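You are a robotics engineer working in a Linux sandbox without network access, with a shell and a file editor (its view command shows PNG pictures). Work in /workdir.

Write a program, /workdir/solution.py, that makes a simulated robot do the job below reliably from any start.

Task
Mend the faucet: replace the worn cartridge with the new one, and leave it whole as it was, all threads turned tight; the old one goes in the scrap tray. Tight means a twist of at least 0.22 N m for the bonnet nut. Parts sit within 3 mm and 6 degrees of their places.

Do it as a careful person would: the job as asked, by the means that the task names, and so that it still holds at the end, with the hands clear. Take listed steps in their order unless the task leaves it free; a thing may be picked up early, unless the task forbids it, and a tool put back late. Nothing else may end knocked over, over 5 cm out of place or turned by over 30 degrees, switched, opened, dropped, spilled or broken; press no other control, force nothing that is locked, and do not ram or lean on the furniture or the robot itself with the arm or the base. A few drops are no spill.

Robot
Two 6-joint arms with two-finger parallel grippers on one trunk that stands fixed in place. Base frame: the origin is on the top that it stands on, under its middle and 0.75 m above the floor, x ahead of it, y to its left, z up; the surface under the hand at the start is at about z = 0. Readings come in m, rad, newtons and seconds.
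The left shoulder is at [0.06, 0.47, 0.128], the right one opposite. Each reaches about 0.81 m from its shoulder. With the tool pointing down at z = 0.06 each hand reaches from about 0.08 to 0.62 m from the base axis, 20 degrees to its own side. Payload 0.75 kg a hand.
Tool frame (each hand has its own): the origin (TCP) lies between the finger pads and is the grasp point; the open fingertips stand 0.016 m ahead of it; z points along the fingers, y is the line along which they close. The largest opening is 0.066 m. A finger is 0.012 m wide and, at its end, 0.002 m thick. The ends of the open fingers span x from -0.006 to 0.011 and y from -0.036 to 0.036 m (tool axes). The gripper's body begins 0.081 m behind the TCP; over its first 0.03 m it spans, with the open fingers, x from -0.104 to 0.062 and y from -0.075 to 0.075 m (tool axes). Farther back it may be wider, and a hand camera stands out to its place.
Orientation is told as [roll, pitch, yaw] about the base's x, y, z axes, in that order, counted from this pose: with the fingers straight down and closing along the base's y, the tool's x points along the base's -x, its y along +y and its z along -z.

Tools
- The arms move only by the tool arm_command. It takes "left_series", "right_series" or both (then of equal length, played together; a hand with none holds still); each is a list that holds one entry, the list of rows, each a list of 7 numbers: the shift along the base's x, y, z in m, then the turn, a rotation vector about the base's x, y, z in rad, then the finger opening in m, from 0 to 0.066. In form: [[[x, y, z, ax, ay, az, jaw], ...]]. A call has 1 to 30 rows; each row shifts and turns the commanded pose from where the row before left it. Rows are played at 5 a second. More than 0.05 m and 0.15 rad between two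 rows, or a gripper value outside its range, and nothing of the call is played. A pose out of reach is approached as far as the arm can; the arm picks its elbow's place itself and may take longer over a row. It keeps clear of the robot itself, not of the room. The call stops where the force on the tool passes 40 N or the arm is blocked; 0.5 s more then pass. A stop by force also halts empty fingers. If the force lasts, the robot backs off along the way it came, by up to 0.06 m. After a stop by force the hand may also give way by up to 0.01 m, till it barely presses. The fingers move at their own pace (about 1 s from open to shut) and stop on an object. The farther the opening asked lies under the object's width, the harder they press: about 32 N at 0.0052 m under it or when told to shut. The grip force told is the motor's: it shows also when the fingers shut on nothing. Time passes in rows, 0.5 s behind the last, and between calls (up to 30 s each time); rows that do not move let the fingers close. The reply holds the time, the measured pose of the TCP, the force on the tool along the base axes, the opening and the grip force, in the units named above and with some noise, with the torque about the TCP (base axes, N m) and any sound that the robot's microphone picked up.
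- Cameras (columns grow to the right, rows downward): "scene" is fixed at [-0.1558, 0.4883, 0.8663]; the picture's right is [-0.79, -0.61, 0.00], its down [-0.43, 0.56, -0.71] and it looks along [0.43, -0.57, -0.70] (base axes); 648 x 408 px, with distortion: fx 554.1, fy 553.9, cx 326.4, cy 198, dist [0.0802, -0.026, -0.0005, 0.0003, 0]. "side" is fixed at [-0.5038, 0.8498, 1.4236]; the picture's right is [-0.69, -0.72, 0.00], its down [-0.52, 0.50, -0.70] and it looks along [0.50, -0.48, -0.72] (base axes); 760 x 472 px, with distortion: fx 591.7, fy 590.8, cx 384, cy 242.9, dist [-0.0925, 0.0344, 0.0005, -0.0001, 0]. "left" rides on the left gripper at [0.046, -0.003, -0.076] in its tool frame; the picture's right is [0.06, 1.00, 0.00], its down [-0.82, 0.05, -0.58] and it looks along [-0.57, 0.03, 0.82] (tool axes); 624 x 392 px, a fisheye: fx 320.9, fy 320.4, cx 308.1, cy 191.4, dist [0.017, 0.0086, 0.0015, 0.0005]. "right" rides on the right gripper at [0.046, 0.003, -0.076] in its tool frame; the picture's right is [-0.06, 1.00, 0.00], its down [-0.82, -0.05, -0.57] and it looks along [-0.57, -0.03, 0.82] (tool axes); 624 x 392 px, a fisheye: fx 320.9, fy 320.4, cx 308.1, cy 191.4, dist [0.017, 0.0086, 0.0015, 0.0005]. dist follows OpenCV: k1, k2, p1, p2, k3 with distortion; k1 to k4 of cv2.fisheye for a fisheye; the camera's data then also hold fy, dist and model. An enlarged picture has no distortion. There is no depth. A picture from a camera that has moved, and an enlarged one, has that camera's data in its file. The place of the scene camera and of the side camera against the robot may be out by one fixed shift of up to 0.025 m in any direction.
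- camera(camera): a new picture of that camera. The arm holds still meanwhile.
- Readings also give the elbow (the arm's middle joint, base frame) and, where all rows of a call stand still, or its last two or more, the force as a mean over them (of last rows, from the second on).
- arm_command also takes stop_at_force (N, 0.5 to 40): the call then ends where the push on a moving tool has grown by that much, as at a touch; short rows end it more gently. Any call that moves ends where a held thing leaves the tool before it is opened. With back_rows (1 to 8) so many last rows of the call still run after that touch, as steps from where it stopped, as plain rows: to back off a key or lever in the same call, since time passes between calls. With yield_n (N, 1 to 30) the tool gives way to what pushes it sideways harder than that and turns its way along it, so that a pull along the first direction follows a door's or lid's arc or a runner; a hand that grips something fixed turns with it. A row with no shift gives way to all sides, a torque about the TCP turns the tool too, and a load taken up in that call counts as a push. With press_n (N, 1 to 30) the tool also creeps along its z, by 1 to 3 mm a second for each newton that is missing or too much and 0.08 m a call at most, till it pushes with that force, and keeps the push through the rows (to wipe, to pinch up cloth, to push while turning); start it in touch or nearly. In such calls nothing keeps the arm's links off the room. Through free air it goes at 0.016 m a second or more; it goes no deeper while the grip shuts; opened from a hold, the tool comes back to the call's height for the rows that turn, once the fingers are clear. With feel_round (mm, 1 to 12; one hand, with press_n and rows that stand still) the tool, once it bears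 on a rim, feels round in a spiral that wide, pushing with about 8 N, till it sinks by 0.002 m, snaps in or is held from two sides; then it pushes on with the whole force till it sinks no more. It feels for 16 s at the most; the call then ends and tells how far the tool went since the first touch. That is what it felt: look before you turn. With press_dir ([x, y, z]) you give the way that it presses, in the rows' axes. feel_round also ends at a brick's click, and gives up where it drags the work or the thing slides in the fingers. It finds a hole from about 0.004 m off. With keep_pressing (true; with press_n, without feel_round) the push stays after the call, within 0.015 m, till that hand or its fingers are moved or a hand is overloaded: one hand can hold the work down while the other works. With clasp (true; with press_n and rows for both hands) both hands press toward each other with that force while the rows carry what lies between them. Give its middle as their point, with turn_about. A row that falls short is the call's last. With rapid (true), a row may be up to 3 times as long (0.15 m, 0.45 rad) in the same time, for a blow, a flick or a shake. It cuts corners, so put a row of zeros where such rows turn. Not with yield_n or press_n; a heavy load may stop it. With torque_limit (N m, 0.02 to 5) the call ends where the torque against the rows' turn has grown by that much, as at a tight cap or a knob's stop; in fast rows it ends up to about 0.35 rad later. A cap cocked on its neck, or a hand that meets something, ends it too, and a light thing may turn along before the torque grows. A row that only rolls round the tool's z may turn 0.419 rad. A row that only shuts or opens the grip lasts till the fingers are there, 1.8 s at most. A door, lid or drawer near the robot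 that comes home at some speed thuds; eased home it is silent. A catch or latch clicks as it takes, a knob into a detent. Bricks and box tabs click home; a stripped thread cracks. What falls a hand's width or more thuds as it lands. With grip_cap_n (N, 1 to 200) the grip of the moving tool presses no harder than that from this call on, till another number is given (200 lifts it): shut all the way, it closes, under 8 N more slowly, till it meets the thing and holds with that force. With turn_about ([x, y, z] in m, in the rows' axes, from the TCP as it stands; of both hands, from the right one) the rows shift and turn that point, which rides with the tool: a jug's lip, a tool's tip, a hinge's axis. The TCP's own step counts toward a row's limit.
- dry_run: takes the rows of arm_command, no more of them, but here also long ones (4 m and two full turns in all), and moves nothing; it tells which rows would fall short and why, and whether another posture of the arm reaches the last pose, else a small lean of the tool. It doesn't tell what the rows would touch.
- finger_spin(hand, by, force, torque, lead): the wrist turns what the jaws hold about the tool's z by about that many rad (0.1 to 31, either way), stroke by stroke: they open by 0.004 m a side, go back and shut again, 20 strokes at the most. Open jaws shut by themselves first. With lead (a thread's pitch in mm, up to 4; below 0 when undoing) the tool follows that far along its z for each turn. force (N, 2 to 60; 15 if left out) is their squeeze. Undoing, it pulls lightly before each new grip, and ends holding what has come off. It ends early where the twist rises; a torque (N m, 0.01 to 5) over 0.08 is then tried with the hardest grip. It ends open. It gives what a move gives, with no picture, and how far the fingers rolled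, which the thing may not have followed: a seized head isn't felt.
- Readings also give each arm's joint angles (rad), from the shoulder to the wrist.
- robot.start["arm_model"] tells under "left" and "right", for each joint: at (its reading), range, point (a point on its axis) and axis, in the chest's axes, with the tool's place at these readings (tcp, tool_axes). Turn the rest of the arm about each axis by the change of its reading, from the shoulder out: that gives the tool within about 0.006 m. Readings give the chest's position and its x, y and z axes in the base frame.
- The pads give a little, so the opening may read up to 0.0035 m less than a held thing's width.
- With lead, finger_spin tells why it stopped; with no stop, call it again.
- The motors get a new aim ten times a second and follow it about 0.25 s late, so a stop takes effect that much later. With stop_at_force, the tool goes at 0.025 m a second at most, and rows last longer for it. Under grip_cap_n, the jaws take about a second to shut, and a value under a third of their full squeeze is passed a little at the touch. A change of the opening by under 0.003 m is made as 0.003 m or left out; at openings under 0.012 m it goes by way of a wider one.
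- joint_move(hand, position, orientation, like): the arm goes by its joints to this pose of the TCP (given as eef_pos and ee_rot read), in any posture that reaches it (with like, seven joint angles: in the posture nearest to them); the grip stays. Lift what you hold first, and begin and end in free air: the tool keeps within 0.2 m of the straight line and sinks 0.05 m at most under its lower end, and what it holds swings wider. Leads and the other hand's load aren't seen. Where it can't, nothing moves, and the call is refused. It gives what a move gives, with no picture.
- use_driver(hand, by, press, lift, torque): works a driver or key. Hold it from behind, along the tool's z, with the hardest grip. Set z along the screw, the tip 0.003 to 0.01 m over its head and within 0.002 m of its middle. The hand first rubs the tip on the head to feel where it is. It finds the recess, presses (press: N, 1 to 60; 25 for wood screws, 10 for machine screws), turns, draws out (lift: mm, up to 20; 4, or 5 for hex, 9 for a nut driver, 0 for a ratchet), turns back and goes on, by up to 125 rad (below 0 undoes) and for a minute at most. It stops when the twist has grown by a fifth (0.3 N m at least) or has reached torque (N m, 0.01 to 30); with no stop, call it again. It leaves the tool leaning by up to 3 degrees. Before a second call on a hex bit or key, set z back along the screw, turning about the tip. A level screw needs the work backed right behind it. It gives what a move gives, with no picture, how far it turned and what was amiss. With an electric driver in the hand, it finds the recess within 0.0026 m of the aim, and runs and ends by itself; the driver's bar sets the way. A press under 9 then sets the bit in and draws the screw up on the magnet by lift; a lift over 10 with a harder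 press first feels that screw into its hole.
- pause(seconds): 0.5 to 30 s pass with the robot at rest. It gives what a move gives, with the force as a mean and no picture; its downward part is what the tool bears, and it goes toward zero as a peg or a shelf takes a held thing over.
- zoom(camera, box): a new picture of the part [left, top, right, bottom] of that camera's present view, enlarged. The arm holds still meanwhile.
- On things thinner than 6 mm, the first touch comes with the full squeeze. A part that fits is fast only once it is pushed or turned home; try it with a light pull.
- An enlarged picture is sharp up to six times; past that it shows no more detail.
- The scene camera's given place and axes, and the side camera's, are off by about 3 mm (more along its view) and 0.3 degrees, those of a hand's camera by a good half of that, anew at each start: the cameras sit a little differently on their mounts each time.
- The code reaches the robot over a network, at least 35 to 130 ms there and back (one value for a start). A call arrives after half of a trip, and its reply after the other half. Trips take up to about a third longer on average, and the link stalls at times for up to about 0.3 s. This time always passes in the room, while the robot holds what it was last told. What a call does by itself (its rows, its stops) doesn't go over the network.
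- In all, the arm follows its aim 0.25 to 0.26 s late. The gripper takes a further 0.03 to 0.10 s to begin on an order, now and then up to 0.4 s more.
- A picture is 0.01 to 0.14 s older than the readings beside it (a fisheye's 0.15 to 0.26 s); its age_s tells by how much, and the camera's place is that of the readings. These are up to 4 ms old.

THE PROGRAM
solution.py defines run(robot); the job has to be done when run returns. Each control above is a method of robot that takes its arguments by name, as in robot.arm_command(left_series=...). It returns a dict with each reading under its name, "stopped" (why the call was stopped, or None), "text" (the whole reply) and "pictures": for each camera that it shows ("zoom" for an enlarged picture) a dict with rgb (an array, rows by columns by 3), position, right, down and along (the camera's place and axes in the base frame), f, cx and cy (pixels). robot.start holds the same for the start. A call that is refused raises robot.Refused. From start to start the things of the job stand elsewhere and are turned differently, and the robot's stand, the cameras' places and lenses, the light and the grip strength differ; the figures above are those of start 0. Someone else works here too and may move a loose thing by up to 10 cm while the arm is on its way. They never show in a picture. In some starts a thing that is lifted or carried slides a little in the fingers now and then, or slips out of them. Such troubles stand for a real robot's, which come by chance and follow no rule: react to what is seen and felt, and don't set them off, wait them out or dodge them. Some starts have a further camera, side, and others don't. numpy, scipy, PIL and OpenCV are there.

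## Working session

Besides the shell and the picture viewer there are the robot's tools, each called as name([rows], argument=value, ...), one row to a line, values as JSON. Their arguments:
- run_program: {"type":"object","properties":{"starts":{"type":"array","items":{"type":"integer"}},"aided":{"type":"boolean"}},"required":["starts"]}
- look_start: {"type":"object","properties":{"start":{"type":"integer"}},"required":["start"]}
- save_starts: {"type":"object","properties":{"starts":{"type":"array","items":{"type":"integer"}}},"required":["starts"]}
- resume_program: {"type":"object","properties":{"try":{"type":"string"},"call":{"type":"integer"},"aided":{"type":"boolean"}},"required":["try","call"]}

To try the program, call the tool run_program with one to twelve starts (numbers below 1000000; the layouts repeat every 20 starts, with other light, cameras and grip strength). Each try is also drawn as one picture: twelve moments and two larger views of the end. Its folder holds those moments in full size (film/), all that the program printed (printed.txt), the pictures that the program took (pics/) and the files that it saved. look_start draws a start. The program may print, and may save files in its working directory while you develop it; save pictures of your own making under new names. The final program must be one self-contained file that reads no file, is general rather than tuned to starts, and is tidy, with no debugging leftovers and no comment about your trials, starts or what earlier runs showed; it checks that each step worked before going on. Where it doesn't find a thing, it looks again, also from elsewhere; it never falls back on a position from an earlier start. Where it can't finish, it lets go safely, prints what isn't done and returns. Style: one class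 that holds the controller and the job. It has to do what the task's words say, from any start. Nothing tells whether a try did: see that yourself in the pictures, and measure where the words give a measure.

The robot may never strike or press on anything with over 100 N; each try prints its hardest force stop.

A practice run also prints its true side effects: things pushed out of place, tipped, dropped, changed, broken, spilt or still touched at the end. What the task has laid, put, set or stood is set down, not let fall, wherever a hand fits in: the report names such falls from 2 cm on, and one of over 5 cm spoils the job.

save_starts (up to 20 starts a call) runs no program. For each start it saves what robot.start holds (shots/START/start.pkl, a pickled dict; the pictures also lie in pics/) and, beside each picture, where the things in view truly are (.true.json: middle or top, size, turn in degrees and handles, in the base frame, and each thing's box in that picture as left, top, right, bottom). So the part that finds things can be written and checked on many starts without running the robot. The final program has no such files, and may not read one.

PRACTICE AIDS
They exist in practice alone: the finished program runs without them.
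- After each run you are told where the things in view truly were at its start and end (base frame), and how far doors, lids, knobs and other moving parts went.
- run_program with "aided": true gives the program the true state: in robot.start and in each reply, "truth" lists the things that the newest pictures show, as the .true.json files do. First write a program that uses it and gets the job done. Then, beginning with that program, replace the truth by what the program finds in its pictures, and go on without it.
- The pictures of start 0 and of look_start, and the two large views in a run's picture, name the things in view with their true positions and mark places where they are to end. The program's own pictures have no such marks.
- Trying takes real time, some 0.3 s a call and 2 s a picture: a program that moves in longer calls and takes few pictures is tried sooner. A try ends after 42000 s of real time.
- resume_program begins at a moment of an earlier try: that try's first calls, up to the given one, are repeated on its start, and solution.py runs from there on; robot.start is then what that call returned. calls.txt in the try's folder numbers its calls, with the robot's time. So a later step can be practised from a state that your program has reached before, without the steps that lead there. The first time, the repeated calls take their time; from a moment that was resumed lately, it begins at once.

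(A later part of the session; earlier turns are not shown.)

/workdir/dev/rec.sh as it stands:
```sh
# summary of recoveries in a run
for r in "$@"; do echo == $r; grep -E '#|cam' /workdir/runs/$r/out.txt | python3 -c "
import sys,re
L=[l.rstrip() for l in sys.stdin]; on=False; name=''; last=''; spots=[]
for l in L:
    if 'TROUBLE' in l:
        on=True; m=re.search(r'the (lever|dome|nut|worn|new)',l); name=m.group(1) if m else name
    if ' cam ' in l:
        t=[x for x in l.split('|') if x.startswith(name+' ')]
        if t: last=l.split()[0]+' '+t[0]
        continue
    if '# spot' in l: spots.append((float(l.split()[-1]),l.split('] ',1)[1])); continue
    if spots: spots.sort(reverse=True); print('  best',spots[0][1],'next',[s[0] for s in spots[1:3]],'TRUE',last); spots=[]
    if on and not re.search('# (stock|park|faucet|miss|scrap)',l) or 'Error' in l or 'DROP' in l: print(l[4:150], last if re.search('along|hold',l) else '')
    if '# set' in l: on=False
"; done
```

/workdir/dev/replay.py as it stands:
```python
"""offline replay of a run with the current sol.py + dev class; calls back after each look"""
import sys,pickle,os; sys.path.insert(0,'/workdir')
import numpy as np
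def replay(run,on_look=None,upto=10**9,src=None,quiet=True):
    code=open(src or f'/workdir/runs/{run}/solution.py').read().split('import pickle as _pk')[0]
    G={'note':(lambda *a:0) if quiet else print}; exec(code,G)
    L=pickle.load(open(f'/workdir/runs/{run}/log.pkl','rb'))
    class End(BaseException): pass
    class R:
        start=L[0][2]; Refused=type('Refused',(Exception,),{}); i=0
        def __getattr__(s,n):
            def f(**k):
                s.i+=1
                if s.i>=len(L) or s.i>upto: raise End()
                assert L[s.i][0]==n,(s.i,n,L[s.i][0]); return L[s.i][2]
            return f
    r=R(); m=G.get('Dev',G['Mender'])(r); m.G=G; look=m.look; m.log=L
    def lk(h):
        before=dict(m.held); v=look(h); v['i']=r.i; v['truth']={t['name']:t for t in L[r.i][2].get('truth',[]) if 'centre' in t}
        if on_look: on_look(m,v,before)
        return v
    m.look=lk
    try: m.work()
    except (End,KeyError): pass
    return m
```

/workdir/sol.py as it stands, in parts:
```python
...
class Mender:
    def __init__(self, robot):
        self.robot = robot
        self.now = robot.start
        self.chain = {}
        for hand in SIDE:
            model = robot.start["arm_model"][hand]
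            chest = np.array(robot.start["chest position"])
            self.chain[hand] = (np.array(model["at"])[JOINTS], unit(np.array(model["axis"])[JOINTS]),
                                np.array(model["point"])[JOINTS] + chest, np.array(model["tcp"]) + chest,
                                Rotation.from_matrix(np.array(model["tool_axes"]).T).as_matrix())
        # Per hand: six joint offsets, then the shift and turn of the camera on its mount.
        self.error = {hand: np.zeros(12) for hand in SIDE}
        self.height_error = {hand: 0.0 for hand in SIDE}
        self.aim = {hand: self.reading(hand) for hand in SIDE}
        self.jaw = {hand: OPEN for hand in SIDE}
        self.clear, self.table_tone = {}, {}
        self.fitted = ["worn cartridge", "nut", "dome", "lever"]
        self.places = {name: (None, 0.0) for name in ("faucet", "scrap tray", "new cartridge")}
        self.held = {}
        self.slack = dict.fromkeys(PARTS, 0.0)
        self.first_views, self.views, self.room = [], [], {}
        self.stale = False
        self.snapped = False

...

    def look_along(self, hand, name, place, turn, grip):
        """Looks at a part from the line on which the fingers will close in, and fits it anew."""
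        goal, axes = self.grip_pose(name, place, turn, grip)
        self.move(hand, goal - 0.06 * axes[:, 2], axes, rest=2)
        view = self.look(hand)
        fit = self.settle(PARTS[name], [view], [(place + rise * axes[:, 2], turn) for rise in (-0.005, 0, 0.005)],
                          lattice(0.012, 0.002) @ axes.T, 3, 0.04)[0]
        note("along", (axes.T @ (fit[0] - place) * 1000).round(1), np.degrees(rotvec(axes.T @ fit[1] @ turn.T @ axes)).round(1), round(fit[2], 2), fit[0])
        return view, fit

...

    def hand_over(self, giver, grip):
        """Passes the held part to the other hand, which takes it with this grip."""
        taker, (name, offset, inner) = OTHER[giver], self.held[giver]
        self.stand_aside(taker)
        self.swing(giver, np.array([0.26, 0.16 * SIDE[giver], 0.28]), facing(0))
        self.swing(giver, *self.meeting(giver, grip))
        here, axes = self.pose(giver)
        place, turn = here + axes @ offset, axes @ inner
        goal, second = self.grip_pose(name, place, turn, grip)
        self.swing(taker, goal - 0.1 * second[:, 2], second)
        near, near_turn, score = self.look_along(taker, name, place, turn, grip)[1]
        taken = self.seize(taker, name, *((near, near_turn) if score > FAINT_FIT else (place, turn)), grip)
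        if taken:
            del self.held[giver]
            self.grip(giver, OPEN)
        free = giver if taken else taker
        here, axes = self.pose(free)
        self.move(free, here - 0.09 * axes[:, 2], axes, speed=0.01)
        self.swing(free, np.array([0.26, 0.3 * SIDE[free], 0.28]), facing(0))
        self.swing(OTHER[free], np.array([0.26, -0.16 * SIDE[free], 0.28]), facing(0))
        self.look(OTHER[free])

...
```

```bash
cd /workdir; bash dev/rec.sh 024_start0 | cut -c1-190; bash dev/rec.sh 024_start3 | head -24 | cut -c1-190
```

```text
== 024_start0
# DROP dome 0.95 
# TROUBLE the dome dropped 
  best [ 0.2358 -0.1183  0.0394] 131.0 0.41 next [0.29, 0.28] TRUE 174 dome [246, -119, 29] -104 134 
# grip right (7, 5) 8.7 0.5 19 
# along [-1.6  1.1  1.8] [ 0.5 -0.1 -0.3] 0.35 [ 0.2349 -0.1194  0.0372] 181 dome [246, -119, 29] -104 134 
# seize [-0.   0.4 -0.9] 0.0547 
# hold dome [-0.3 -0.4 -0.9] [-0.5 -2.1 -0. ] 0.37 198 dome [230, -112, 187] -104 134 
# along [ 1.5  2.6 -4.5] [-0.  -0.5 -0.4] 0.18 [ 0.2715 -0.0055  0.3011] 207 dome [280, 5, 289] -92 128 
# seize [-2.1  0.4 -0.3] 0.0547 
# hold dome [-0.2  1.2  4.4] [-0.  -0.3  0. ] 0.4 226 dome [262, 165, 263] -177 91 
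# along [ 0.2  0.1 -0.9] [-0.  -1.5  0. ] 0.44 [0.2821 0.0089 0.2807] 235 dome [283, -1, 294] -91 45 
# seize [-0.1  0.8 -0.9] 0.0547 
# hold dome [-1.5  1.1 -0.5] [0.3 1.  0. ] 0.34 256 dome [259, -158, 269] 88 2 
# hold dome [-0.3 -1.  -0.1] [-0.1 -0.9  0. ] 0.4 259 dome [211, 19, 62] 162 1 
# set [207.7  21.3  -0.9] 
# DROP nut 0.58 
# TROUBLE the nut dropped 
  best [ 0.379  -0.1952  0.0205] 177.0 0.49 next [0.24, 0.21] TRUE 425 nut [376, -197, 12] 29 180 
# grip right (6, 23) 6.0 0.0 3 
# along [-1.5  0.   2. ] [-1.4 -1.5  0. ] 0.41 [ 0.379  -0.1967  0.0185] 432 nut [376, -197, 12] 29 180 
# seize [ 0.2 -1.1 -0.2] 0.0483 
# hold nut [ 0.5  1.1 -1.8] [-0.2  1.6  0. ] 0.38 449 nut [387, -188, 194] 29 180 
# along [ 1.1  0.5 -3.2] [0.  1.2 0.6] 0.19 [ 0.2798 -0.0045  0.3004] 458 nut [282, 4, 293] -53 136 
# seize [-2.6  0.9 -0.2] 0.0476 
# hold nut [-0.9  1.2  5. ] [-0.   3.6 -0. ] 0.43 477 nut [262, 164, 261] -98 95 
# along [-3.4  1.8  2.5] [-0.1 -2.1 -0. ] 0.39 [0.2855 0.0096 0.2837] 486 nut [283, 1, 295] -135 46 
# seize [0.1 0.1 0.3] 0.0476 
# hold nut [ 0.4  0.7 -2.6] [0.4 1.2 0. ] 0.4 508 nut [256, -158, 278] -124 2 
# hold nut [ 0.  -0.9 -0. ] [ 0.1 -0.2 -0. ] 0.4 511 nut [208, -174, 57] -60 0 
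# set [ 208.7 -171.7   -1.4] 
# DROP worn cartridge 0.42 
# TROUBLE the worn cartridge dropped 
  best [ 0.367  -0.0776  0.1013] 159.0 0.43 next [0.42, 0.31] TRUE 610 worn [242, -271, 17] -44 90
# grip left (8, 18) 40.4 37.4 40 
# along [ 9.4 -0.3  3.2] [ 0.5  0.6 -0.9] 0.16 [ 0.3699 -0.0733  0.0929] 616 worn [242, -271, 17] -44 90
  best [ 0.3658 -0.0776  0.1036] 173.0 0.25 next [] TRUE 616 worn [242, -271, 17] -44 90
# grip left (5, 19) 40.4 37.4 31 
# along [ 0.7 -5.5  4.6] [-1.8 -0.6 -1. ] 0.34 [ 0.3708 -0.0734  0.1007] 621 worn [242, -271, 17] -44 90
# seize [ 0.2  1.6 -0.6] 0.0564 
  best [ 0.3688 -0.0765  0.0975] 178.0 0.29 next [] TRUE 621 worn [242, -271, 17] -44 90
# grip left (5, 18) 38.8 35.8 30 
# along [ 12.1 -12.8   5.6] [0.3 0.1 0.2] 0.07 [ 0.386  -0.0701  0.0991] 651 worn [242, -271, 17] -44 90
  best [ 0.3686 -0.0777  0.0993] 155.0 0.21 next [] TRUE 651 worn [242, -271, 17] -44 90
# TROUBLE the worn cartridge could not be gripped 
# TROUBLE row 1 steps farther than a row can; nothing moved 
# TROUBLE row 1 steps farther than a row can; nothing moved 
# TROUBLE row 1 steps farther than a row can; nothing moved 
# TROUBLE row 1 steps farther than a row can; nothing moved 
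# TROUBLE row 1 steps farther than a row can; nothing moved 
# Traceback (most recent call last): 
== 024_start3
# DROP dome 0.84 
# TROUBLE the dome dropped 
  best [0.012  0.3405 0.0247] 175.0 0.33 next [0.31, 0.2] TRUE 172 dome [27, 337, 17] -80 0 
# grip left (6, 22) 6.3 0.3 5 
# along [-9.8  5.9  9.1] [0.3 0.9 0. ] 0.3 [0.0183 0.3301 0.0166] 178 dome [27, 337, 17] -80 0 
# seize [  1.8   0.3 -11.4] 0.0 
  best [0.0156 0.3378 0.027 ] 174.0 0.29 next [] TRUE 178 dome [27, 337, 17] -80 0 
# grip left (6, 11) 6.3 0.3 6 
# along [-2.7  1.8  5.3] [ 0.7 -0.2 -0. ] 0.3 [0.0167 0.3344 0.022 ] 255 dome [27, 337, 17] -80 0 
# seize [ 2.3  0.2 -5.4] 0.0547 
# hold dome [ 4.3 -0.2  5. ] [-0.3  1.8 -0. ] 0.21 329 dome [23, 346, 189] -57 64 
# along [ 7.5 -1.4  6.3] [-0.  -1.  -1.6] 0.05 [0.278  0.0196 0.2994] 338 dome [293, 4, 294] 162 71 
# seize [-1.4 -0.4  0.7] 0.0286 
# hold dome [ 3.4  1.3 -1.7] [  0.3 -11.   -0. ] 0.17 360 dome [270, 160, 268] 86 87 
# along [-11.2  -4.8   0.6] [0.  2.  1.5] 0.06 [0.274  0.002  0.2899] 369 dome [293, 2, 291] 95 89 
# seize [-2.3 -1.2  0.9] 0.0288 
# hold dome [ 1.7 -0.1  1.6] [-0.5 -6.5  0. ] 0.17 390 dome [270, 160, 267] 90 90 
# along [11.1 14.  -4.2] [-0.   2.  -0.7] 0.06 [0.2935 0.0152 0.3116] 399 dome [294, 2, 292] 94 89 
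# seize [-2.1 -0.1 -0.5] 0.0288 
# hold dome [ 0.8 -0.   4. ] [  0.1 -16.5  -0. ] 0.2 419 dome [269, 160, 267] 90 90 
# along [-9.5 -8.7 -1.6] [-0.  -1.3  1.5] 0.06 [0.2708 0.0009 0.2939] 428 dome [294, 1, 292] 93 89 
# seize [-1.5 -0.4  1.4] 0.0286 
# hold dome [0.6 0.9 3.9] [  0.2 -16.9  -0. ] 0.18 449 dome [270, 160, 266] 90 90 
```

```bash
cd /workdir && bash dev/rec.sh 024_start9 | head -60 | cut -c1-170; bash dev/rec.sh 024_start16 | head -40 | cut -c1-170
```

```text
== 024_start9
# DROP dome 0.24 
# TROUBLE the dome dropped 
  best [ 0.2436 -0.2178  0.03  ] 179.0 0.45 next [0.32, 0.32] TRUE 168 dome [239, -220, 17] 155 180 
# grip right (6, 0) 6.0 0.0 1 
# along [-1.   0.3  0.4] [ 0.1 -1.2  0. ] 0.45 [ 0.2432 -0.2168  0.0296] 174 dome [239, -220, 17] 155 180 
# seize [-0.5  0.2 -0. ] 0.054 
# hold dome [-0.5 -0.  -0.8] [-0.9 -0.2 -0. ] 0.39 191 dome [241, -216, 189] 155 180 
# along [-1.9 -2.4  3.3] [0.  0.3 1.4] 0.14 [ 0.2826 -0.0092  0.2926] 200 dome [279, 0, 288] -136 135 
# seize [-0.1 -0.2 -0.3] 0.054 
# hold dome [ 2.3  1.6 -1.7] [-0.1 -1.2  0. ] 0.31 221 dome [259, 158, 269] 86 89 
# along [-1.7 -0.6 -3.9] [ 0.8 -0.4 -0. ] 0.4 [0.2801 0.0069 0.2794] 230 dome [277, -7, 291] -46 45 
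# seize [-0.   1.2  0.2] 0.054 
# hold dome [-1.2  1.1 -0.3] [0.1 0.9 0. ] 0.3 249 dome [257, -160, 271] 124 2 
# hold dome [ 2.6 -0.5 -0.8] [-0.1  3.9  0. ] 0.37 252 dome [181, -130, 64] -166 1 
# set [ 188.3 -123.7   -0.1] 
# DROP nut 0.37 
# TROUBLE the nut dropped 
  best [ 0.1169 -0.3258 -0.001 ] 5.0 0.53 next [0.28, 0.27] TRUE 409 nut [111, -329, 12] -156 0 
# grip right (0, 20) 0.4 0.4 5 
# along [-0.1  0.2  0.3] [ 0.9  2.1 -0. ] 0.48 [ 0.1167 -0.3256 -0.0014] 415 nut [111, -329, 12] -156 0 
# seize [ 0.7 -0.5  0.8] 0.0484 
# hold nut [ 0.5  0.1 -1.2] [1.  0.7 0. ] 0.42 431 nut [113, -330, 191] -156 0 
# hold nut [ 0.1  0.2 -0. ] [0.4 0.  0. ] 0.42 434 nut [241, -228, 58] -177 1 
# set [ 244.8 -227.5   -0.8] 
# DROP worn cartridge 0.17 
# TROUBLE the worn cartridge dropped 
  best [ 0.3715 -0.1108  0.1014] 153.0 0.45 next [0.38, 0.36] TRUE 506 worn [34, -239, -733] 110 90
# grip right (6, 8) 46.5 38.5 27 
# along [ 5.4  0.4 -9. ] [-0.8 -2.3  0. ] 0.39 [ 0.3723 -0.1104  0.1119] 506 worn [34, -239, -733] 110 90
# seize [-0.6  0.2  0.3] 0.0535 
  best [ 0.374  -0.111   0.1036] 163.0 0.41 next [] TRUE 506 worn [34, -239, -733] 110 90
# grip right (6, 11) 46.3 38.3 17 
# along [2.1 1.8 0.1] [0.4 0.1 0. ] 0.38 [ 0.3759 -0.113   0.1042] 506 worn [34, -239, -733] 110 90
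# seize [-0.1 -0.4  0.4] 0.0535 
  best [ 0.3728 -0.1109  0.1088] 159.0 0.42 next [] TRUE 506 worn [34, -239, -733] 110 90
# grip left (5, 12) 37.9 34.9 51 
# along [-7.3 -0.4 -6.2] [0.9 1.  0.5] 0.46 [ 0.3643 -0.1069  0.107 ] 506 worn [34, -239, -733] 110 90
# seize [ 0.1 -0.6  0.3] 0.0557 
  best [ 0.3728 -0.1125  0.1058] 166.0 0.42 next [] TRUE 506 worn [34, -239, -733] 110 90
# TROUBLE the worn cartridge could not be gripped 
  best [ 0.3715 -0.1111  0.1027] 154.0 0.46 next [0.46, 0.45] TRUE 506 worn [34, -239, -733] 110 90
# grip right (6, 5) 45.0 37.0 27 
# along [ 5.1  0.9 -8.8] [ 0.5 -1.6 -0. ] 0.4 [ 0.3717 -0.1121  0.1129] 506 worn [34, -239, -733] 110 90
# seize [ 0.5 -1.6 -0.1] 0.0319 
# TROUBLE the worn cartridge slipped out of the fingers 
  best [ 0.3695 -0.1138  0.1018] 154.0 0.47 next [0.47, 0.42] TRUE 506 worn [34, -239, -733] 110 90
# grip right (6, 5) 43.0 35.0 26 
# along [ 5.3  0.1 -9.7] [ 0.4 -2.4 -0. ] 0.41 [ 0.3701 -0.1139  0.1128] 506 worn [34, -239, -733] 110 90
# seize [-0.3  1.2  0.3] 0.0535 
  best [ 0.3686 -0.1128  0.1029] 152.0 0.42 next [] TRUE 506 worn [34, -239, -733] 110 90
# grip right (6, 21) 47.0 39.0 28 
# along [ 7.2  2.1 -2.9] [ 0.1 -1.1  0. ] 0.39 [ 0.3628 -0.1073  0.1021] 506 worn [34, -239, -733] 110 90
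# seize [ 0.7  0.7 -0.2] 0.056 
  best [ 0.3738 -0.1152  0.0988] 165.0 0.38 next [] TRUE 506 worn [34, -239, -733] 110 90
# grip left (5, 14) 44.8 41.8 45 
# along [-4.  -0.5  0.6] [-0.2  2.3 -0.2] 0.4 [ 0.3718 -0.1136  0.0956] 506 worn [34, -239, -733] 110 90
# seize [-0.5 -0.2  0.5] 0.0554 
  best [ 0.3688 -0.113   0.0987] 151.0 0.37 next [] TRUE 506 worn [34, -239, -733] 110 90
# TROUBLE the worn cartridge could not be gripped 
== 024_start16
# DROP dome 0.74 
# TROUBLE the dome dropped 
  best [ 0.1846 -0.3302  0.0322] 179.0 0.42 next [0.29, 0.22] TRUE 
# grip right (6, 10) 6.0 0.0 1 
# along [ 0.5 -1.   1.4] [ 1.8 -0.9  0. ] 0.46 [ 0.1852 -0.3293  0.0309] 
# seize [ 0.5 -0.2 -0.8] 0.055 
# hold dome [-1.  -1.2  1.2] [ 0.4 -2.1  0. ] 0.32 196 dome [189, -328, 188] -37 180 
# along [ 3.   2.6 -3.4] [ 0.  -3.1 -1.5] 0.13 [ 0.2761 -0.0089  0.2992] 205 dome [278, 1, 287] 161 132 
# seize [ 1.   1.4 -0.9] 0.055 
# hold dome [-0.1 -0.5  9.8] [ 0. -1. -0.] 0.26 226 dome [261, 159, 272] 94 87 
# along [-1.2 13.5  3.2] [ 0.6 -0.5  0. ] 0.43 [0.2823 0.0199 0.2807] 235 dome [282, 7, 293] 22 43 
# seize [0.  1.4 0.7] 0.0546 
# hold dome [-0.4  1.1 -3.2] [ 1.1  0.6 -0. ] 0.3 258 dome [262, -161, 276] 27 3 
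# hold dome [-1.2 -0.2  0.8] [-0.3 -0.2 -0. ] 0.35 261 dome [147, -238, 61] 98 1 
# set [ 148.1 -233.9   -0.6] 
# DROP nut 0.67 
# TROUBLE the nut dropped 
  best [ 0.1081 -0.2775  0.0226] 180.0 0.51 next [0.25, 0.24] TRUE 418 nut [109, -278, 12] 120 180 
# grip right (6, 0) 6.0 0.0 0 
# along [-0.9  0.8  0.5] [ 0.  -0.7  0. ] 0.44 [ 0.1088 -0.2766  0.022 ] 426 nut [109, -278, 12] 120 180 
# seize [-0.4 -0.3  0.2] 0.048 
# hold nut [ 0.1  1.  -0.8] [ 0.   0.4 -0. ] 0.37 443 nut [108, -274, 188] 120 180 
# along [ 0.1  0.5 -2.6] [0.  1.4 0.2] 0.2 [ 0.2805 -0.0056  0.2992] 452 nut [282, 1, 292] -69 135 
# seize [-0.2 -0.6  0.2] 0.048 
# hold nut [1.9 1.1 2.5] [-0.  -0.9  0. ] 0.42 473 nut [260, 159, 270] -85 89 
# along [-2.3 -2.2  0.5] [-0.8 -1.9  0. ] 0.45 [0.2774 0.007  0.2794] 482 nut [279, -3, 290] -110 45 
# seize [0.4 1.8 0.6] 0.0476 
# hold nut [ 1.9  1.  -4. ] [0.4 2.6 0. ] 0.42 504 nut [258, -160, 273] 75 3 
# hold nut [-1.1 -1.  -0.1] [-0.  -1.5  0. ] 0.4 507 nut [29, -221, 57] 173 1 
# set [  28.5 -219.5    0.5] 
# DROP worn cartridge 0.96 
# TROUBLE the worn cartridge dropped 
  best [ 0.2255 -0.0248  0.0977] 178.0 0.34 next [0.34, 0.29] TRUE 605 worn [383, -278, 17] 121 90
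# grip left (6, 9) 37.0 34.0 1 
# along [ 3.2  1.  -7.4] [ 1.6 -0.4 -0. ] 0.37 [ 0.2238 -0.0218  0.1047] 611 worn [383, -278, 17] 121 90
# seize [-0.4 -0.1 -0.6] 0.0554 
  best [ 0.2271 -0.0266  0.1032] 166.0 0.29 next [] TRUE 611 worn [383, -278, 17] 121 90
# grip left (7, 15) 39.4 36.4 16 
# along [-2.1  1.7  6.4] [-0.2 -1.6  0.1] 0.15 [ 0.23   -0.0295  0.0976] 631 worn [383, -278, 17] 121 90
```

```bash
cd /workdir && grep -B8 -m1 'TROUBLE row 1' runs/024_start0/out.txt | cut -c1-200; tail -8 runs/024_start0/calls.txt | cut -c1-200; cat > dev/cache.py <<'E'
"""cache the states at each first seek of a part, with the close views that followed"""
from replay import *
import copy
def strip(v): return {k:x for k,x in v.items() if k!='edges'}
for run in sys.argv[1:]:
    S=[]
    def cb(m,v,before):
        if not hasattr(m,'_s'):
            m._s=m.seek
            def seek(name):
                if S and S[-1]['name']==name and name!='lever': 
                    if 'cartridge' in name: raise KeyError
                T=[t for n,k,r in m.log[:v0[0]+1] for t in r.get('truth',[]) if name in t['name'] and 'centre' in t]
                S.append(dict(name=name,truth=T[-1],start=m.log[0][2],close=[],state={k:copy.deepcopy(getattr(m,k)) for k in('error','height_error','places','fitted','slack','room','clear','table_tone','now')},views=[strip(x) for x in m.views],first=[strip(x) for x in m.first_views]))
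                return m._s(name)
            m.seek=seek
        v0[0]=v['i']
        fr=sys._getframe(2).f_code.co_name
        if S and fr in('look_along','pick_up','hand_over'): S[-1]['close'].append(dict(strip(v),by=fr,held=copy.deepcopy(before),now=m.now))
    v0=[0]; replay(run,cb,upto=460 if run.endswith('024_start3') else 700)
    for i,s in enumerate(S): pickle.dump(s,open(f'/workdir/dev/cache/{run}_{i}.pkl','wb'))
E
mkdir -p dev/cache; cd dev; export OMP_NUM_THREADS=1 OPENBLAS_NUM_THREADS=1; (timeout 560 python3 cache.py 024_start0 024_start3 >/dev/null &  timeout 560 python3 cache.py 024_start9 024_start16 > /dev/null; wait); ls cache
```

```text
648 r move<travel<stand_aside p=[ 239.2 -479.7  279.6] z=[ 0.2 -0.1] yaw=0.1 F=[0.4, -0.4, -0.9] Tz=0.03 o=0.0656 
649 l move<travel<pick_up p=[338.4 -65.  186.2] z=[27.  -8.9] yaw=156.6 F=[6.2, -18.8, 4.1] Tz=0.11 o=0.066 
650 l move<look_along<pick_up p=[334.4 -60.6 131. ] z=[26.8 -9.8] yaw=156.5 F=[5.7, -16.0, 1.0] Tz=0.07 o=0.066 
651 cam left |faucet [383, -10, 50] -91 0 |new [307, 145, 42] 156 0 |dome [208, 21, 17] 161 0 |nut [207, -172, 12] -60 0 |lever [175, -75, 18] -89 0 |worn [242, -271, 17] -44 90
    # along [ 12.1 -12.8   5.6] [0.3 0.1 0.2] 0.07 [ 0.386  -0.0701  0.0991]
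652 l move<pick_up<recover p=[333.7 -64.7 215. ] z=[ 27.5 -11.6] yaw=155.9 F=[-5.2, 14.2, -5.1] Tz=-0.03 o=0.066 
    # spot [ 0.3688 -0.0765  0.0219] [ 0.3686 -0.0777  0.0993] 155.0 0.21
    # TROUBLE the worn cartridge could not be gripped
    # TROUBLE row 1 steps farther than a row can; nothing moved
645 907.9 s arm_command
646 909.9 s arm_command
647 911.0 s arm_command
648 914.9 s arm_command
649 915.9 s arm_command
650 917.3 s arm_command
651 917.4 s camera
652 918.6 s arm_command
024_start0_0.pkl
024_start0_1.pkl
024_start0_2.pkl
024_start16_0.pkl
024_start16_1.pkl
024_start16_2.pkl
024_start3_0.pkl
024_start9_0.pkl
024_start9_1.pkl
024_start9_2.pkl
```

```bash
cd /workdir && wc -l sol.py && sed -n 1,420p sol.py
```

```text
1256 sol.py
"""Replaces the cartridge of a mixer faucet, guided by the two hand cameras."""
import itertools

import cv2
import numpy as np
from scipy.spatial.transform import Rotation

SIDE = {"left": 1, "right": -1}
OTHER = {"left": "right", "right": "left"}
DOWN = np.diag([-1.0, 1.0, -1.0])
UP = np.array([0.0, 0.0, 1.0])
JOINTS = [0, 1, 3, 4, 5, 6]
OPEN = 0.066

# Survey stations: x, distance to the hand's own side, z, turn inward and lean in degrees.
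STATIONS = [(0.15, 0.32, 0.28, 0, -15), (0.22, 0.24, 0.24, 10, 25), (0.31, 0.32, 0.25, 55, 0),
            (0.24, 0.22, 0.29, 95, 0), (0.04, 0.25, 0.24, 105, 0), (0.14, 0.2, 0.26, 175, 0),
            (0.32, 0.12, 0.23, 120, 0), (0.31, 0.09, 0.23, 45, 0), (0.19, 0.08, 0.25, 5, 0),
            (0.24, 0.07, 0.23, -40, 0), (0.27, 0.13, 0.27, -90, 0)]


def rot(vector):
    return cv2.Rodrigues(np.asarray(vector, float))[0]


def rotvec(matrix):
    return Rotation.from_matrix(matrix).as_rotvec()


def facing(yaw, lean=0.0):
    """Tool axes with the fingers down and the camera looking along yaw."""
    return rot([0, 0, yaw]) @ rot([0, -lean, 0]) @ DOWN


def unit(vectors):
    return vectors / (np.linalg.norm(vectors, axis=-1, keepdims=True) + 1e-12)


def lattice(reach, step, dimensions=2):
    """Shifts on a square grid about zero."""
    line = np.arange(-round(reach / step), round(reach / step) + 1) * step
    return np.pad(list(itertools.product(line, repeat=dimensions)), ((0, 0), (0, 3 - dimensions)))


def box_lines(back, front, side, height):
    """The upper edges of a box, and the lower ones with the way that their faces look."""
    corners = [(back, -side), (front, -side), (front, side), (back, side)]
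    pairs = list(zip(corners, corners[1:] + corners, [(0, -1, 0), (1, 0, 0), (0, 1, 0), (-1, 0, 0)]))
    return [((*a, height), (*b, height)) for a, b, _ in pairs] + [((*a, 0), (*b, 0), way) for a, b, way in pairs]


def heading(axes):
    return np.arctan2(-axes[0, 1], axes[1, 1])


def wrap(angle):
    return (angle + np.pi) % (2 * np.pi) - np.pi


def stacked(*levels):
    """One shape made of several, each raised by a height."""
    whole = dict(levels[0][0], rings=[], solids=[], screens=[], lines=[], boxes=[], under=[])
    for shape, z in levels:
        whole["rings"] += [(radius, height + z, *middle) for radius, height, *middle in shape.get("rings", [])]
        for kind in ("solids", "screens"):
            whole[kind] += [(radius, low + z, high + z) for radius, low, high in shape.get(kind, [])]
        for kind in ("lines", "boxes"):
            whole[kind] += [(a + z * UP, b + z * UP, *way) for a, b, *way in shape.get(kind, [])]
    return whole


def hull(part, margin=0.0):
    """Points that span a part."""
    circle = np.array([rot(angle * UP)[:, 0] for angle in np.arange(0, 6.3, 0.4)])
    points = [(radius + margin) * circle + z * UP for radius, *ends in part["solids"] + part.get("screens", []) for z in ends]
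    return np.concatenate(points + [1.7 * margin * circle + end for line in part.get("lines", []) for end in line[:2]])


def gap(shape, points):
    """How far points, given in a shape's own axes, stay clear of it."""
    radial, z = np.hypot(points[..., 0], points[..., 1]), points[..., 2]
    gaps = np.ones(z.shape)
    for radius, low, high in shape.get("solids", []) + shape.get("screens", []):
        gaps = np.minimum(gaps, np.max([radial - radius, low - z, z - high], 0))
    for low, high in shape.get("boxes", []):
        gaps = np.minimum(gaps, np.maximum(low - points, points - high).max(-1))
    return gaps.min(-1)


def gripper(part):
    """The hand as boxes and as points, with all the room that its fingers sweep in closing on a part."""
    inner = part["solids"][0][0]
    boxes = [((-0.035, -0.075, -0.12), (0.035, 0.075, -0.075)), ((-0.104, -0.04, -0.18), (0.062, 0.04, -0.08))]
    for back in np.arange(0, 0.08, 0.01):
        half, outer = 0.007 + 0.22 * back, min(0.04 + 0.7 * back, 0.075)
        boxes += [((-half, low, 0.006 - back), (half, high, 0.016 - back)) for low, high in ((inner, outer), (-outer, -inner))]
    points = [itertools.product(*(np.linspace(a, b, int((b - a) / (0.01 - 0.2 * high[2])) + 2) for a, b in zip(low, high)))
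              for low, high in boxes]
    return {"boxes": boxes}, np.array(list(itertools.chain(*points)))


def penalty(clearance):
    return (np.maximum(0.007 - clearance, 0) / 0.003) ** 2


PLATE = [(0.029, 0.064), (0.029, -0.05), (0.02, -0.07), (0, -0.078), (-0.02, -0.07), (-0.029, -0.05),
         (-0.029, 0.064), (-0.017, 0.076), (0.017, 0.076)]
BODY = {"lines": box_lines(-0.100, 0.0448, 0.0897, 0.0235)
        + [((*a, 0.03), (*b, 0.03)) for a, b in zip(PLATE, PLATE[1:] + PLATE)],
        "rings": [(0.027, 0.088), (0.0207, 0.0985), (0.0184, 0.0985)],
        "screens": [(0.028, 0.03, 0.088), (0.021, 0.088, 0.098)],
        "boxes": [((-0.1, -0.09, 0), (0.045, 0.09, 0.0235)), ((-0.029, -0.078, 0), (0.029, 0.076, 0.03)),
                  ((-0.105, -0.014, 0.045), (0, 0.014, 0.095))],
        "colour": "wood", "patch": (-0.045, 0.024, 0.07), "turns": 72}
TRAY = {"lines": box_lines(-0.05, 0.05, 0.06, 0.025),
        "boxes": [((x - 0.003, -0.06, 0), (x + 0.003, 0.06, 0.025)) for x in (-0.05, 0.05)]
        + [((-0.05, y - 0.003, 0), (0.05, y + 0.003, 0.025)) for y in (-0.06, 0.06)],
        "colour": "red", "patch": (0, 0.015, 0.052), "turns": 36}
MAST = {"solids": [(0.048, 0, 0.09), (0.04, 0.09, 1)]}
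CARTRIDGE = {"rings": [(0.0172, 0.043), (0.0115, 0.043), (0.0113, 0.0575), (0.004, 0.0575), (0.0037, 0.0755)],
             "solids": [(0.0175, 0, 0.043), (0.0115, 0.043, 0.0575), (0.004, 0.0575, 0.0755)],
             "under": [(0.0175, 0)], "waist": 0.026,
             "seat": 0.066, "grip": 0.063, "width": 0.0225, "guided": 0.027, "clear": 0.04, "push": 30}
PARTS = {
    "worn cartridge": dict(CARTRIDGE, colour="other", patch=(0, 0.03, 0.02)),
    "new cartridge": dict(CARTRIDGE, colour="blue", patch=(0, 0.03, 0.018), sink=0.003),
    "nut": {"rings": [(0.0238, 0.022), (0.012, 0.0225)], "solids": [(0.0245, 0, 0.022)],
            "under": [(0.0243, 0), (0.021, 0)], "waist": 0.011,
            "seat": 0.090, "grip": 0.022, "width": 0.0482, "guided": 0.003, "clear": 0.055, "push": 12,
            "colour": "brass", "patch": (0, 0.02, 0.025)},
    "dome": {"rings": [(0.026, 0.0298), (0.0123, 0.033)], "solids": [(0.028, 0, 0.028)],
             "under": [(0.028, 0), (0.026, 0)], "waist": 0.014,
             "seat": 0.088, "grip": 0.024, "width": 0.055, "guided": 0.003, "clear": 0.06, "push": 14,
             "colour": "other", "patch": (0, 0.025, 0.028)},
    "lever": {"rings": [(0.0171, 0.026), (0.0027, 0.0275, 0, 0.005), (0.0027, 0.0275, 0, -0.005)],
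              "lines": [((-0.022, 0.0096 * y, root), (-0.07, 0.0065 * y, tip), (0, 0.3 * y, z))
                        for y in (1, -1) for root, tip, z in ((0.0235, 0.0335, 1), (0.016, 0.029, -1))],
              "boxes": [((-0.04, -0.01, 0.016), (0, 0.01, 0.028)), ((-0.074, -0.008, 0.021), (-0.04, 0.008, 0.034))],
              "solids": [(0.02, 0, 0.018)], "screens": [(0.0171, 0.018, 0.026)], "turns": 72,
              "under": [(0.02, 0), (0.0056, 0)], "waist": 0.008,
              "seat": 0.126, "grip": 0.019, "width": 0.0393, "guided": 0.01, "clear": 0.024, "push": 13,
              "colour": "other", "patch": (-0.01, 0.025, 0.024)}}
# Ways to hold a part across its waist, as tool axes in the part's own axes: 12 tilts by 24 yaws, from above first.
GRIPS = np.array([facing(yaw, tilt) for tilt in np.radians(np.arange(0, 360, 30)) for yaw in np.radians(np.arange(0, 360, 15))])
WAIST_AHEAD = 0.011
MEETING = np.array([0.28, 0.0, 0.29])
TRANSIT = 0.2
THREAD, PITCH = 0.006, 0.002
GOOD_FIT, FAINT_FIT = 0.23, 0.17
TRAY_FLOOR = 0.004
CELL = 0.004
TABLE = np.dstack(np.meshgrid(np.arange(-0.2, 0.62, CELL), np.arange(-0.62, 0.62, CELL), [0.0], indexing="ij"))


class Mender:
    def __init__(self, robot):
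        self.robot = robot
        self.now = robot.start
        self.chain = {}
        for hand in SIDE:
            model = robot.start["arm_model"][hand]
            chest = np.array(robot.start["chest position"])
            self.chain[hand] = (np.array(model["at"])[JOINTS], unit(np.array(model["axis"])[JOINTS]),
                                np.array(model["point"])[JOINTS] + chest, np.array(model["tcp"]) + chest,
                                Rotation.from_matrix(np.array(model["tool_axes"]).T).as_matrix())
        # Per hand: six joint offsets, then the shift and turn of the camera on its mount.
        self.error = {hand: np.zeros(12) for hand in SIDE}
        self.height_error = {hand: 0.0 for hand in SIDE}
        self.aim = {hand: self.reading(hand) for hand in SIDE}
        self.jaw = {hand: OPEN for hand in SIDE}
        self.clear, self.table_tone = {}, {}
        self.fitted = ["worn cartridge", "nut", "dome", "lever"]
        self.places = {name: (None, 0.0) for name in ("faucet", "scrap tray", "new cartridge")}
        self.held = {}
        self.slack = dict.fromkeys(PARTS, 0.0)
        self.first_views, self.views, self.room = [], [], {}
        self.stale = False
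        self.snapped = False

    # ---- kinematics ----

    def forward(self, hand, angles):
        """TCP, tool axes and Jacobian at these joint angles."""
        at, axes, points, tcp, tool = self.chain[hand]
        turn, shift, moved_axes, moved_points = np.eye(3), np.zeros(3), [], []
        for axis, point, change in zip(axes, points, angles - at):
            moved_axes.append(turn @ axis)
            moved_points.append(turn @ point + shift)
            step = rot(axis * change)
            shift = shift + turn @ (point - step @ point)
            turn = turn @ step
        place = turn @ tcp + shift
        return place, turn @ tool, np.vstack([np.cross(moved_axes, place - moved_points).T, np.transpose(moved_axes)])

    def inverse(self, hand, place, axes, seed=None):
        angles = np.array(self.now[hand + "_joint angles"])[JOINTS] if seed is None else np.array(seed)
        for _ in range(40):
            here, turn, jacobian = self.forward(hand, angles)
            miss = np.r_[place - here, rotvec(axes @ turn.T)]
            if np.abs(miss).max() < 1e-6:
                break
            step = np.linalg.solve(jacobian.T @ jacobian + 1e-5 * np.eye(6), jacobian.T @ miss)
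            angles += step * min(1.0, 0.4 / np.abs(step).max())
        return angles

    def posture(self, hand, place, axes):
        """Joint angles for a pose that lies well within the arm's range, else None."""
        seed = [self.bearing(hand, place)[0], 0.3, 1.4, 0.0, 1.4, -self.wrist(hand, place, axes)]
        angles = wrap(self.inverse(hand, place, axes, seed))
        low, high = np.array(self.robot.start["arm_model"][hand]["range"])[JOINTS].T
        within = (angles > low + [0.1, 0.1, 0.45, 0.1, 0.1, 0.15]).all() and (angles < high - 0.15).all()
        return angles if within and np.linalg.norm(self.forward(hand, angles)[0] - place) < 0.001 else None

    def reading(self, hand):
        axes = Rotation.from_euler("xyz", self.now[hand + "_ee_rot"]).as_matrix() @ DOWN
        return np.array(self.now[hand + "_eef_pos"]), axes

    def corrected(self, hand, angles):
        place, axes, _ = self.forward(hand, angles + self.error[hand][:6])
        return place - self.height_error[hand] * UP, axes

    def pose(self, hand):
        """Where the tool truly is."""
        return self.corrected(hand, self.inverse(hand, *self.reading(hand)))

    def as_read(self, hand, place, axes):
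        """What the readings will tell when the tool truly has this pose."""
        angles = self.inverse(hand, place + self.height_error[hand] * UP, axes)
        return self.forward(hand, angles - self.error[hand][:6])[:2]

    # ---- motion ----

    def play(self, hand, shift=(0, 0, 0), turn=(0, 0, 0), rows=1, rest=0, **options):
        """Shifts and turns the commanded pose in equal rows."""
        shift, turn = np.asarray(shift, float), np.asarray(turn, float)
        series = [[*map(float, np.r_[shift, turn] / rows), self.jaw[hand]]] * rows + [[0.0] * 6 + [self.jaw[hand]]] * rest
        self.aim[hand] = self.aim[hand][0] + shift, rot(turn) @ self.aim[hand][1]
        for first in range(0, len(series), 30):
            self.now = self.robot.arm_command(**{hand + "_series": [series[first:first + 30]]}, **options)
            self.snapped |= "snap" in self.now["text"]
            if self.now["stopped"]:
                self.aim[hand] = self.reading(hand)
                break
        if hand in self.held:
            name = self.held[hand][0]
            if "left the tool" in (self.now["stopped"] or "") or self.now[hand + "_opening"] < PARTS[name]["width"] - 0.008:
                del self.held[hand]
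                self.lose(name, "slipped out of the fingers")
        return self.now["stopped"]

    def move(self, hand, place, axes, speed=0.03, rest=0):
        """Changes the command by what lies between the tool and its goal."""
        here, now_axes = self.reading(hand)
        goal, goal_axes = self.as_read(hand, np.asarray(place, float), axes)
        shift, turn = goal - here, rotvec(goal_axes @ now_axes.T)
        rows = int(max(np.linalg.norm(shift) / speed, np.linalg.norm(turn) / 0.14)) + 1
        if self.play(hand, shift, turn, rows, rest):
            raise RuntimeError(f"the {hand} hand was stopped on its way")

    def swing(self, hand, place, axes):
        """Goes by the joints to a pose in free air, however far the wrist has to turn."""
        angles = self.posture(hand, place, axes)
        self.now = self.robot.joint_move(hand=hand, position=place.tolist(), like=np.insert(angles, 2, 0).tolist(),
                                         orientation=Rotation.from_matrix(axes @ DOWN).as_euler("xyz").tolist())
        self.aim[hand] = place, axes
        self.move(hand, place, axes, rest=2)

    def stand_aside(self, hand):
        self.travel(hand, np.array([0.24, 0.48 * SIDE[hand], 0.28]), facing(0))

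    def wrist(self, hand, place=None, axes=None):
        """How far the hand is turned counterclockwise from the line of its arm."""
        place, axes = self.pose(hand) if place is None else (place, axes)
        return wrap(heading(axes) - self.bearing(hand, place)[0])

    def shoulder(self, hand):
        return self.chain[hand][2][1]

    def bearing(self, hand, place):
        offset = place - self.shoulder(hand)
        return np.arctan2(offset[1], offset[0]), np.hypot(*offset[:2])

    def reach(self, hand, height, lean=0.0):
        """How far from its shoulder the tool gets at this height, with the elbow still bent."""
        rise = height + 0.2 * np.cos(lean) - self.shoulder(hand)[2]
        return np.sqrt(0.592 ** 2 - rise ** 2) + 0.2 * np.sin(lean)

    def least_lean(self, hand, place):
        distance = self.bearing(hand, place)[1]
        return next((lean for lean in np.radians(np.arange(0, 50, 3)) if self.reach(hand, 0.19, lean) > distance), 0.9)

    def force(self, hand, way=UP):
        return self.now[hand + "_ft_force"] @ way

    def steer(self, hand, goal, axes, step, way=UP):
        """One step up or down a line toward a goal, with most of the side error taken out."""
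        here, turn = self.pose(hand)
        ahead = (goal - here) @ way
        self.move(hand, here + 0.65 * (goal - here - ahead * way) + np.clip(ahead, -step, step) * way,
                  rot(0.6 * rotvec(axes @ turn.T)) @ turn, speed=0.004)

    def descend(self, hand, goal, axes, way=UP):
        """Goes straight down a line to a goal by the readings; False if the tool comes to bear on something."""
        forces = []
        for _ in range(70):
            left = (self.pose(hand)[0] - goal) @ way
            if left < 0.001:
                return True
            self.steer(hand, goal, axes, 0.003 if left < 0.015 else 0.006, way)
            forces.append(self.force(hand, way))
            if forces[-1] > max(11, np.median(forces) + 6):
                break
        return False

    def travel(self, hand, goal, axes):
        """Up to the transit height, across, and down to the goal."""
        here, turn = self.pose(hand)
        far, swing = np.linalg.norm((goal - here)[:2]) > 0.02, self.wrist(hand, goal, axes) - self.wrist(hand)
        if (far or abs(swing) > 0.3) and here[2] < TRANSIT - 0.015:
            self.move(hand, [*here[:2], TRANSIT + 0.005], turn)
        if abs(swing) > 1.8:
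            self.roll(hand, swing - np.sign(swing))
        if (far or abs(swing) > 0.3) and goal[2] < TRANSIT - 0.02:
            self.move(hand, [*goal[:2], TRANSIT], axes)
        self.move(hand, goal, axes, rest=1)

    def grip(self, hand, opening):
        self.jaw[hand] = opening
        self.play(hand)
        return self.now[hand + "_opening"]

    def roll(self, hand, angle, rise=0.0, pace=0.3, **options):
        """Turns the last joint alone; a positive angle is counterclockwise from above."""
        return self.play(hand, rise * UP, -angle * self.aim[hand][1][:, 2], int(abs(angle) / pace) + 1, **options)

    # ---- cameras ----

    def look(self, hand):
        picture = self.robot.camera(camera=hand)["pictures"][hand]
        place, axes = self.reading(hand)
        camera_axes = Rotation.from_matrix(np.array([picture[k] for k in ("right", "down", "along")]).T).as_matrix()
        view = {"hand": hand, "rgb": picture["rgb"], "angles": self.inverse(hand, place, axes),
                "mount": (axes.T @ (picture["position"] - place), axes.T @ camera_axes),
                "focus": np.array([picture["f"], picture["fy"]]), "centre": np.array([picture["cx"], picture["cy"]]),
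                "dist": np.array(picture["dist"], float),
                "clear": self.clear.get(hand)}
        if hand in self.held:
            self.check_hold(view)
        return view

    def camera_pose(self, view):
        error = self.error[view["hand"]]
        place, axes = self.corrected(view["hand"], view["angles"])
        return place + axes @ (view["mount"][0] + error[6:9]), axes @ rot(error[9:]) @ view["mount"][1]

    @staticmethod
    def pixels(view, points):
        """Fisheye projection of points given in the camera's own axes."""
        radius = np.hypot(points[..., :1], points[..., 1:2]) + 1e-9
        angle = np.arctan2(radius, points[..., 2:])
        square, k = angle * angle, view["dist"]
        angle = angle * (1 + square * (k[0] + square * (k[1] + square * (k[2] + square * k[3]))))
        return points[..., :2] * (angle / radius) * view["focus"] + view["centre"]

    def project(self, view, points):
        place, axes = self.camera_pose(view)
        return self.pixels(view, (points - place) @ axes)

    @staticmethod
    def rays(view, pixels):
        flat = (pixels - view["centre"]) / view["focus"]
        angles = np.linspace(0, 1.5, 600)
        bent = angles * np.polyval(np.r_[view["dist"][::-1], 1], angles ** 2)
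        angle = np.interp(np.linalg.norm(flat, axis=-1), bent, angles)[..., None]
        return np.concatenate([unit(flat) * np.sin(angle), np.cos(angle)], -1)

    def calibrate(self, views):
        """Fits the joint offsets and camera mounts so that the rays of matched features meet."""
        sift = cv2.SIFT_create(1200, contrastThreshold=0.015, enable_precise_upscale=True)
        features, matches = [], []
        for view in views:
            keys, marks = sift.detectAndCompute(cv2.cvtColor(view["rgb"], cv2.COLOR_RGB2GRAY), None)
            spots = np.array([key.pt for key in keys])
            features.append((spots, np.sqrt(marks / marks.sum(1, keepdims=True)), self.rays(view, spots)))
        for (i, a), (j, b) in itertools.combinations(enumerate(features), 2):
            distance = 2 - 2 * a[1] @ b[1].T
            best, second = np.partition(distance, 1, axis=1)[:, :2].T
            partner = distance.argmin(1)
            good = (best < 0.55 * second) & (np.linalg.norm(a[0] - b[0][partner], axis=1) > 6)
            matches.append((np.full(good.sum(), i), np.full(good.sum(), j), a[2][good], b[2][partner[good]]))
        first, second, rays_a, rays_b = map(np.concatenate, zip(*matches))

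        def misses(error):
            self.error = dict(zip(SIDE, error.reshape(2, 12)))
            places, axes = map(np.array, zip(*map(self.camera_pose, views)))
            a, b = np.einsum("nij,nj->ni", axes[first], rays_a), np.einsum("nij,nj->ni", axes[second], rays_b)
            base = places[second] - places[first]
            scale = np.sqrt((np.cross(a, base) ** 2).sum(1) + (np.cross(b, base) ** 2).sum(1))
            return views[0]["focus"][0] * (np.cross(a, b) * base).sum(1) / scale

        prior = np.tile(np.r_[0.03, 0.01, 0.01, 0.06, 0.03, 0.06, [0.002] * 3, [0.003] * 3], 2) ** -2
        error = np.zeros(24)
        for width in np.repeat([12, 5, 2, 1, 0.5, 0.3], 3):
            miss = misses(error)
            weight = 1 / (1 + (miss / width) ** 2) ** 2 / (3 * width) ** 2
            slope = np.array([(misses(error + step) - miss) / 1e-6 for step in np.eye(24) * 1e-6])
            error = error - np.linalg.solve(slope * weight @ slope.T + np.diag(prior), slope @ (weight * miss) + prior * error)
        agreeing = np.abs(misses(error)) < 0.7
        hands = np.array([view["hand"] for view in views])
        self.dbg = [(a, b, int(agreeing[(hands[first] == a) & (hands[second] == b)].sum())) for a, b in (('left','left'),('left','right'),('right','right'))]
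        return min(agreeing[(hands[first] == hand) & (hands[second] == hand)].sum() for hand in SIDE)

    # ---- shape matching ----

    @staticmethod
    def edge_map(view, blur):
        """Thin edges as vectors at twice their angle, spread by blur pixels."""
        if "edges" not in view:
            smooth = cv2.GaussianBlur(np.log(view["rgb"].astype(np.float32) + 25), (0, 0), 0.9)
            gx, gy = (cv2.Sobel(smooth, -1, *way, scale=0.125) for way in ((1, 0), (0, 1)))
```

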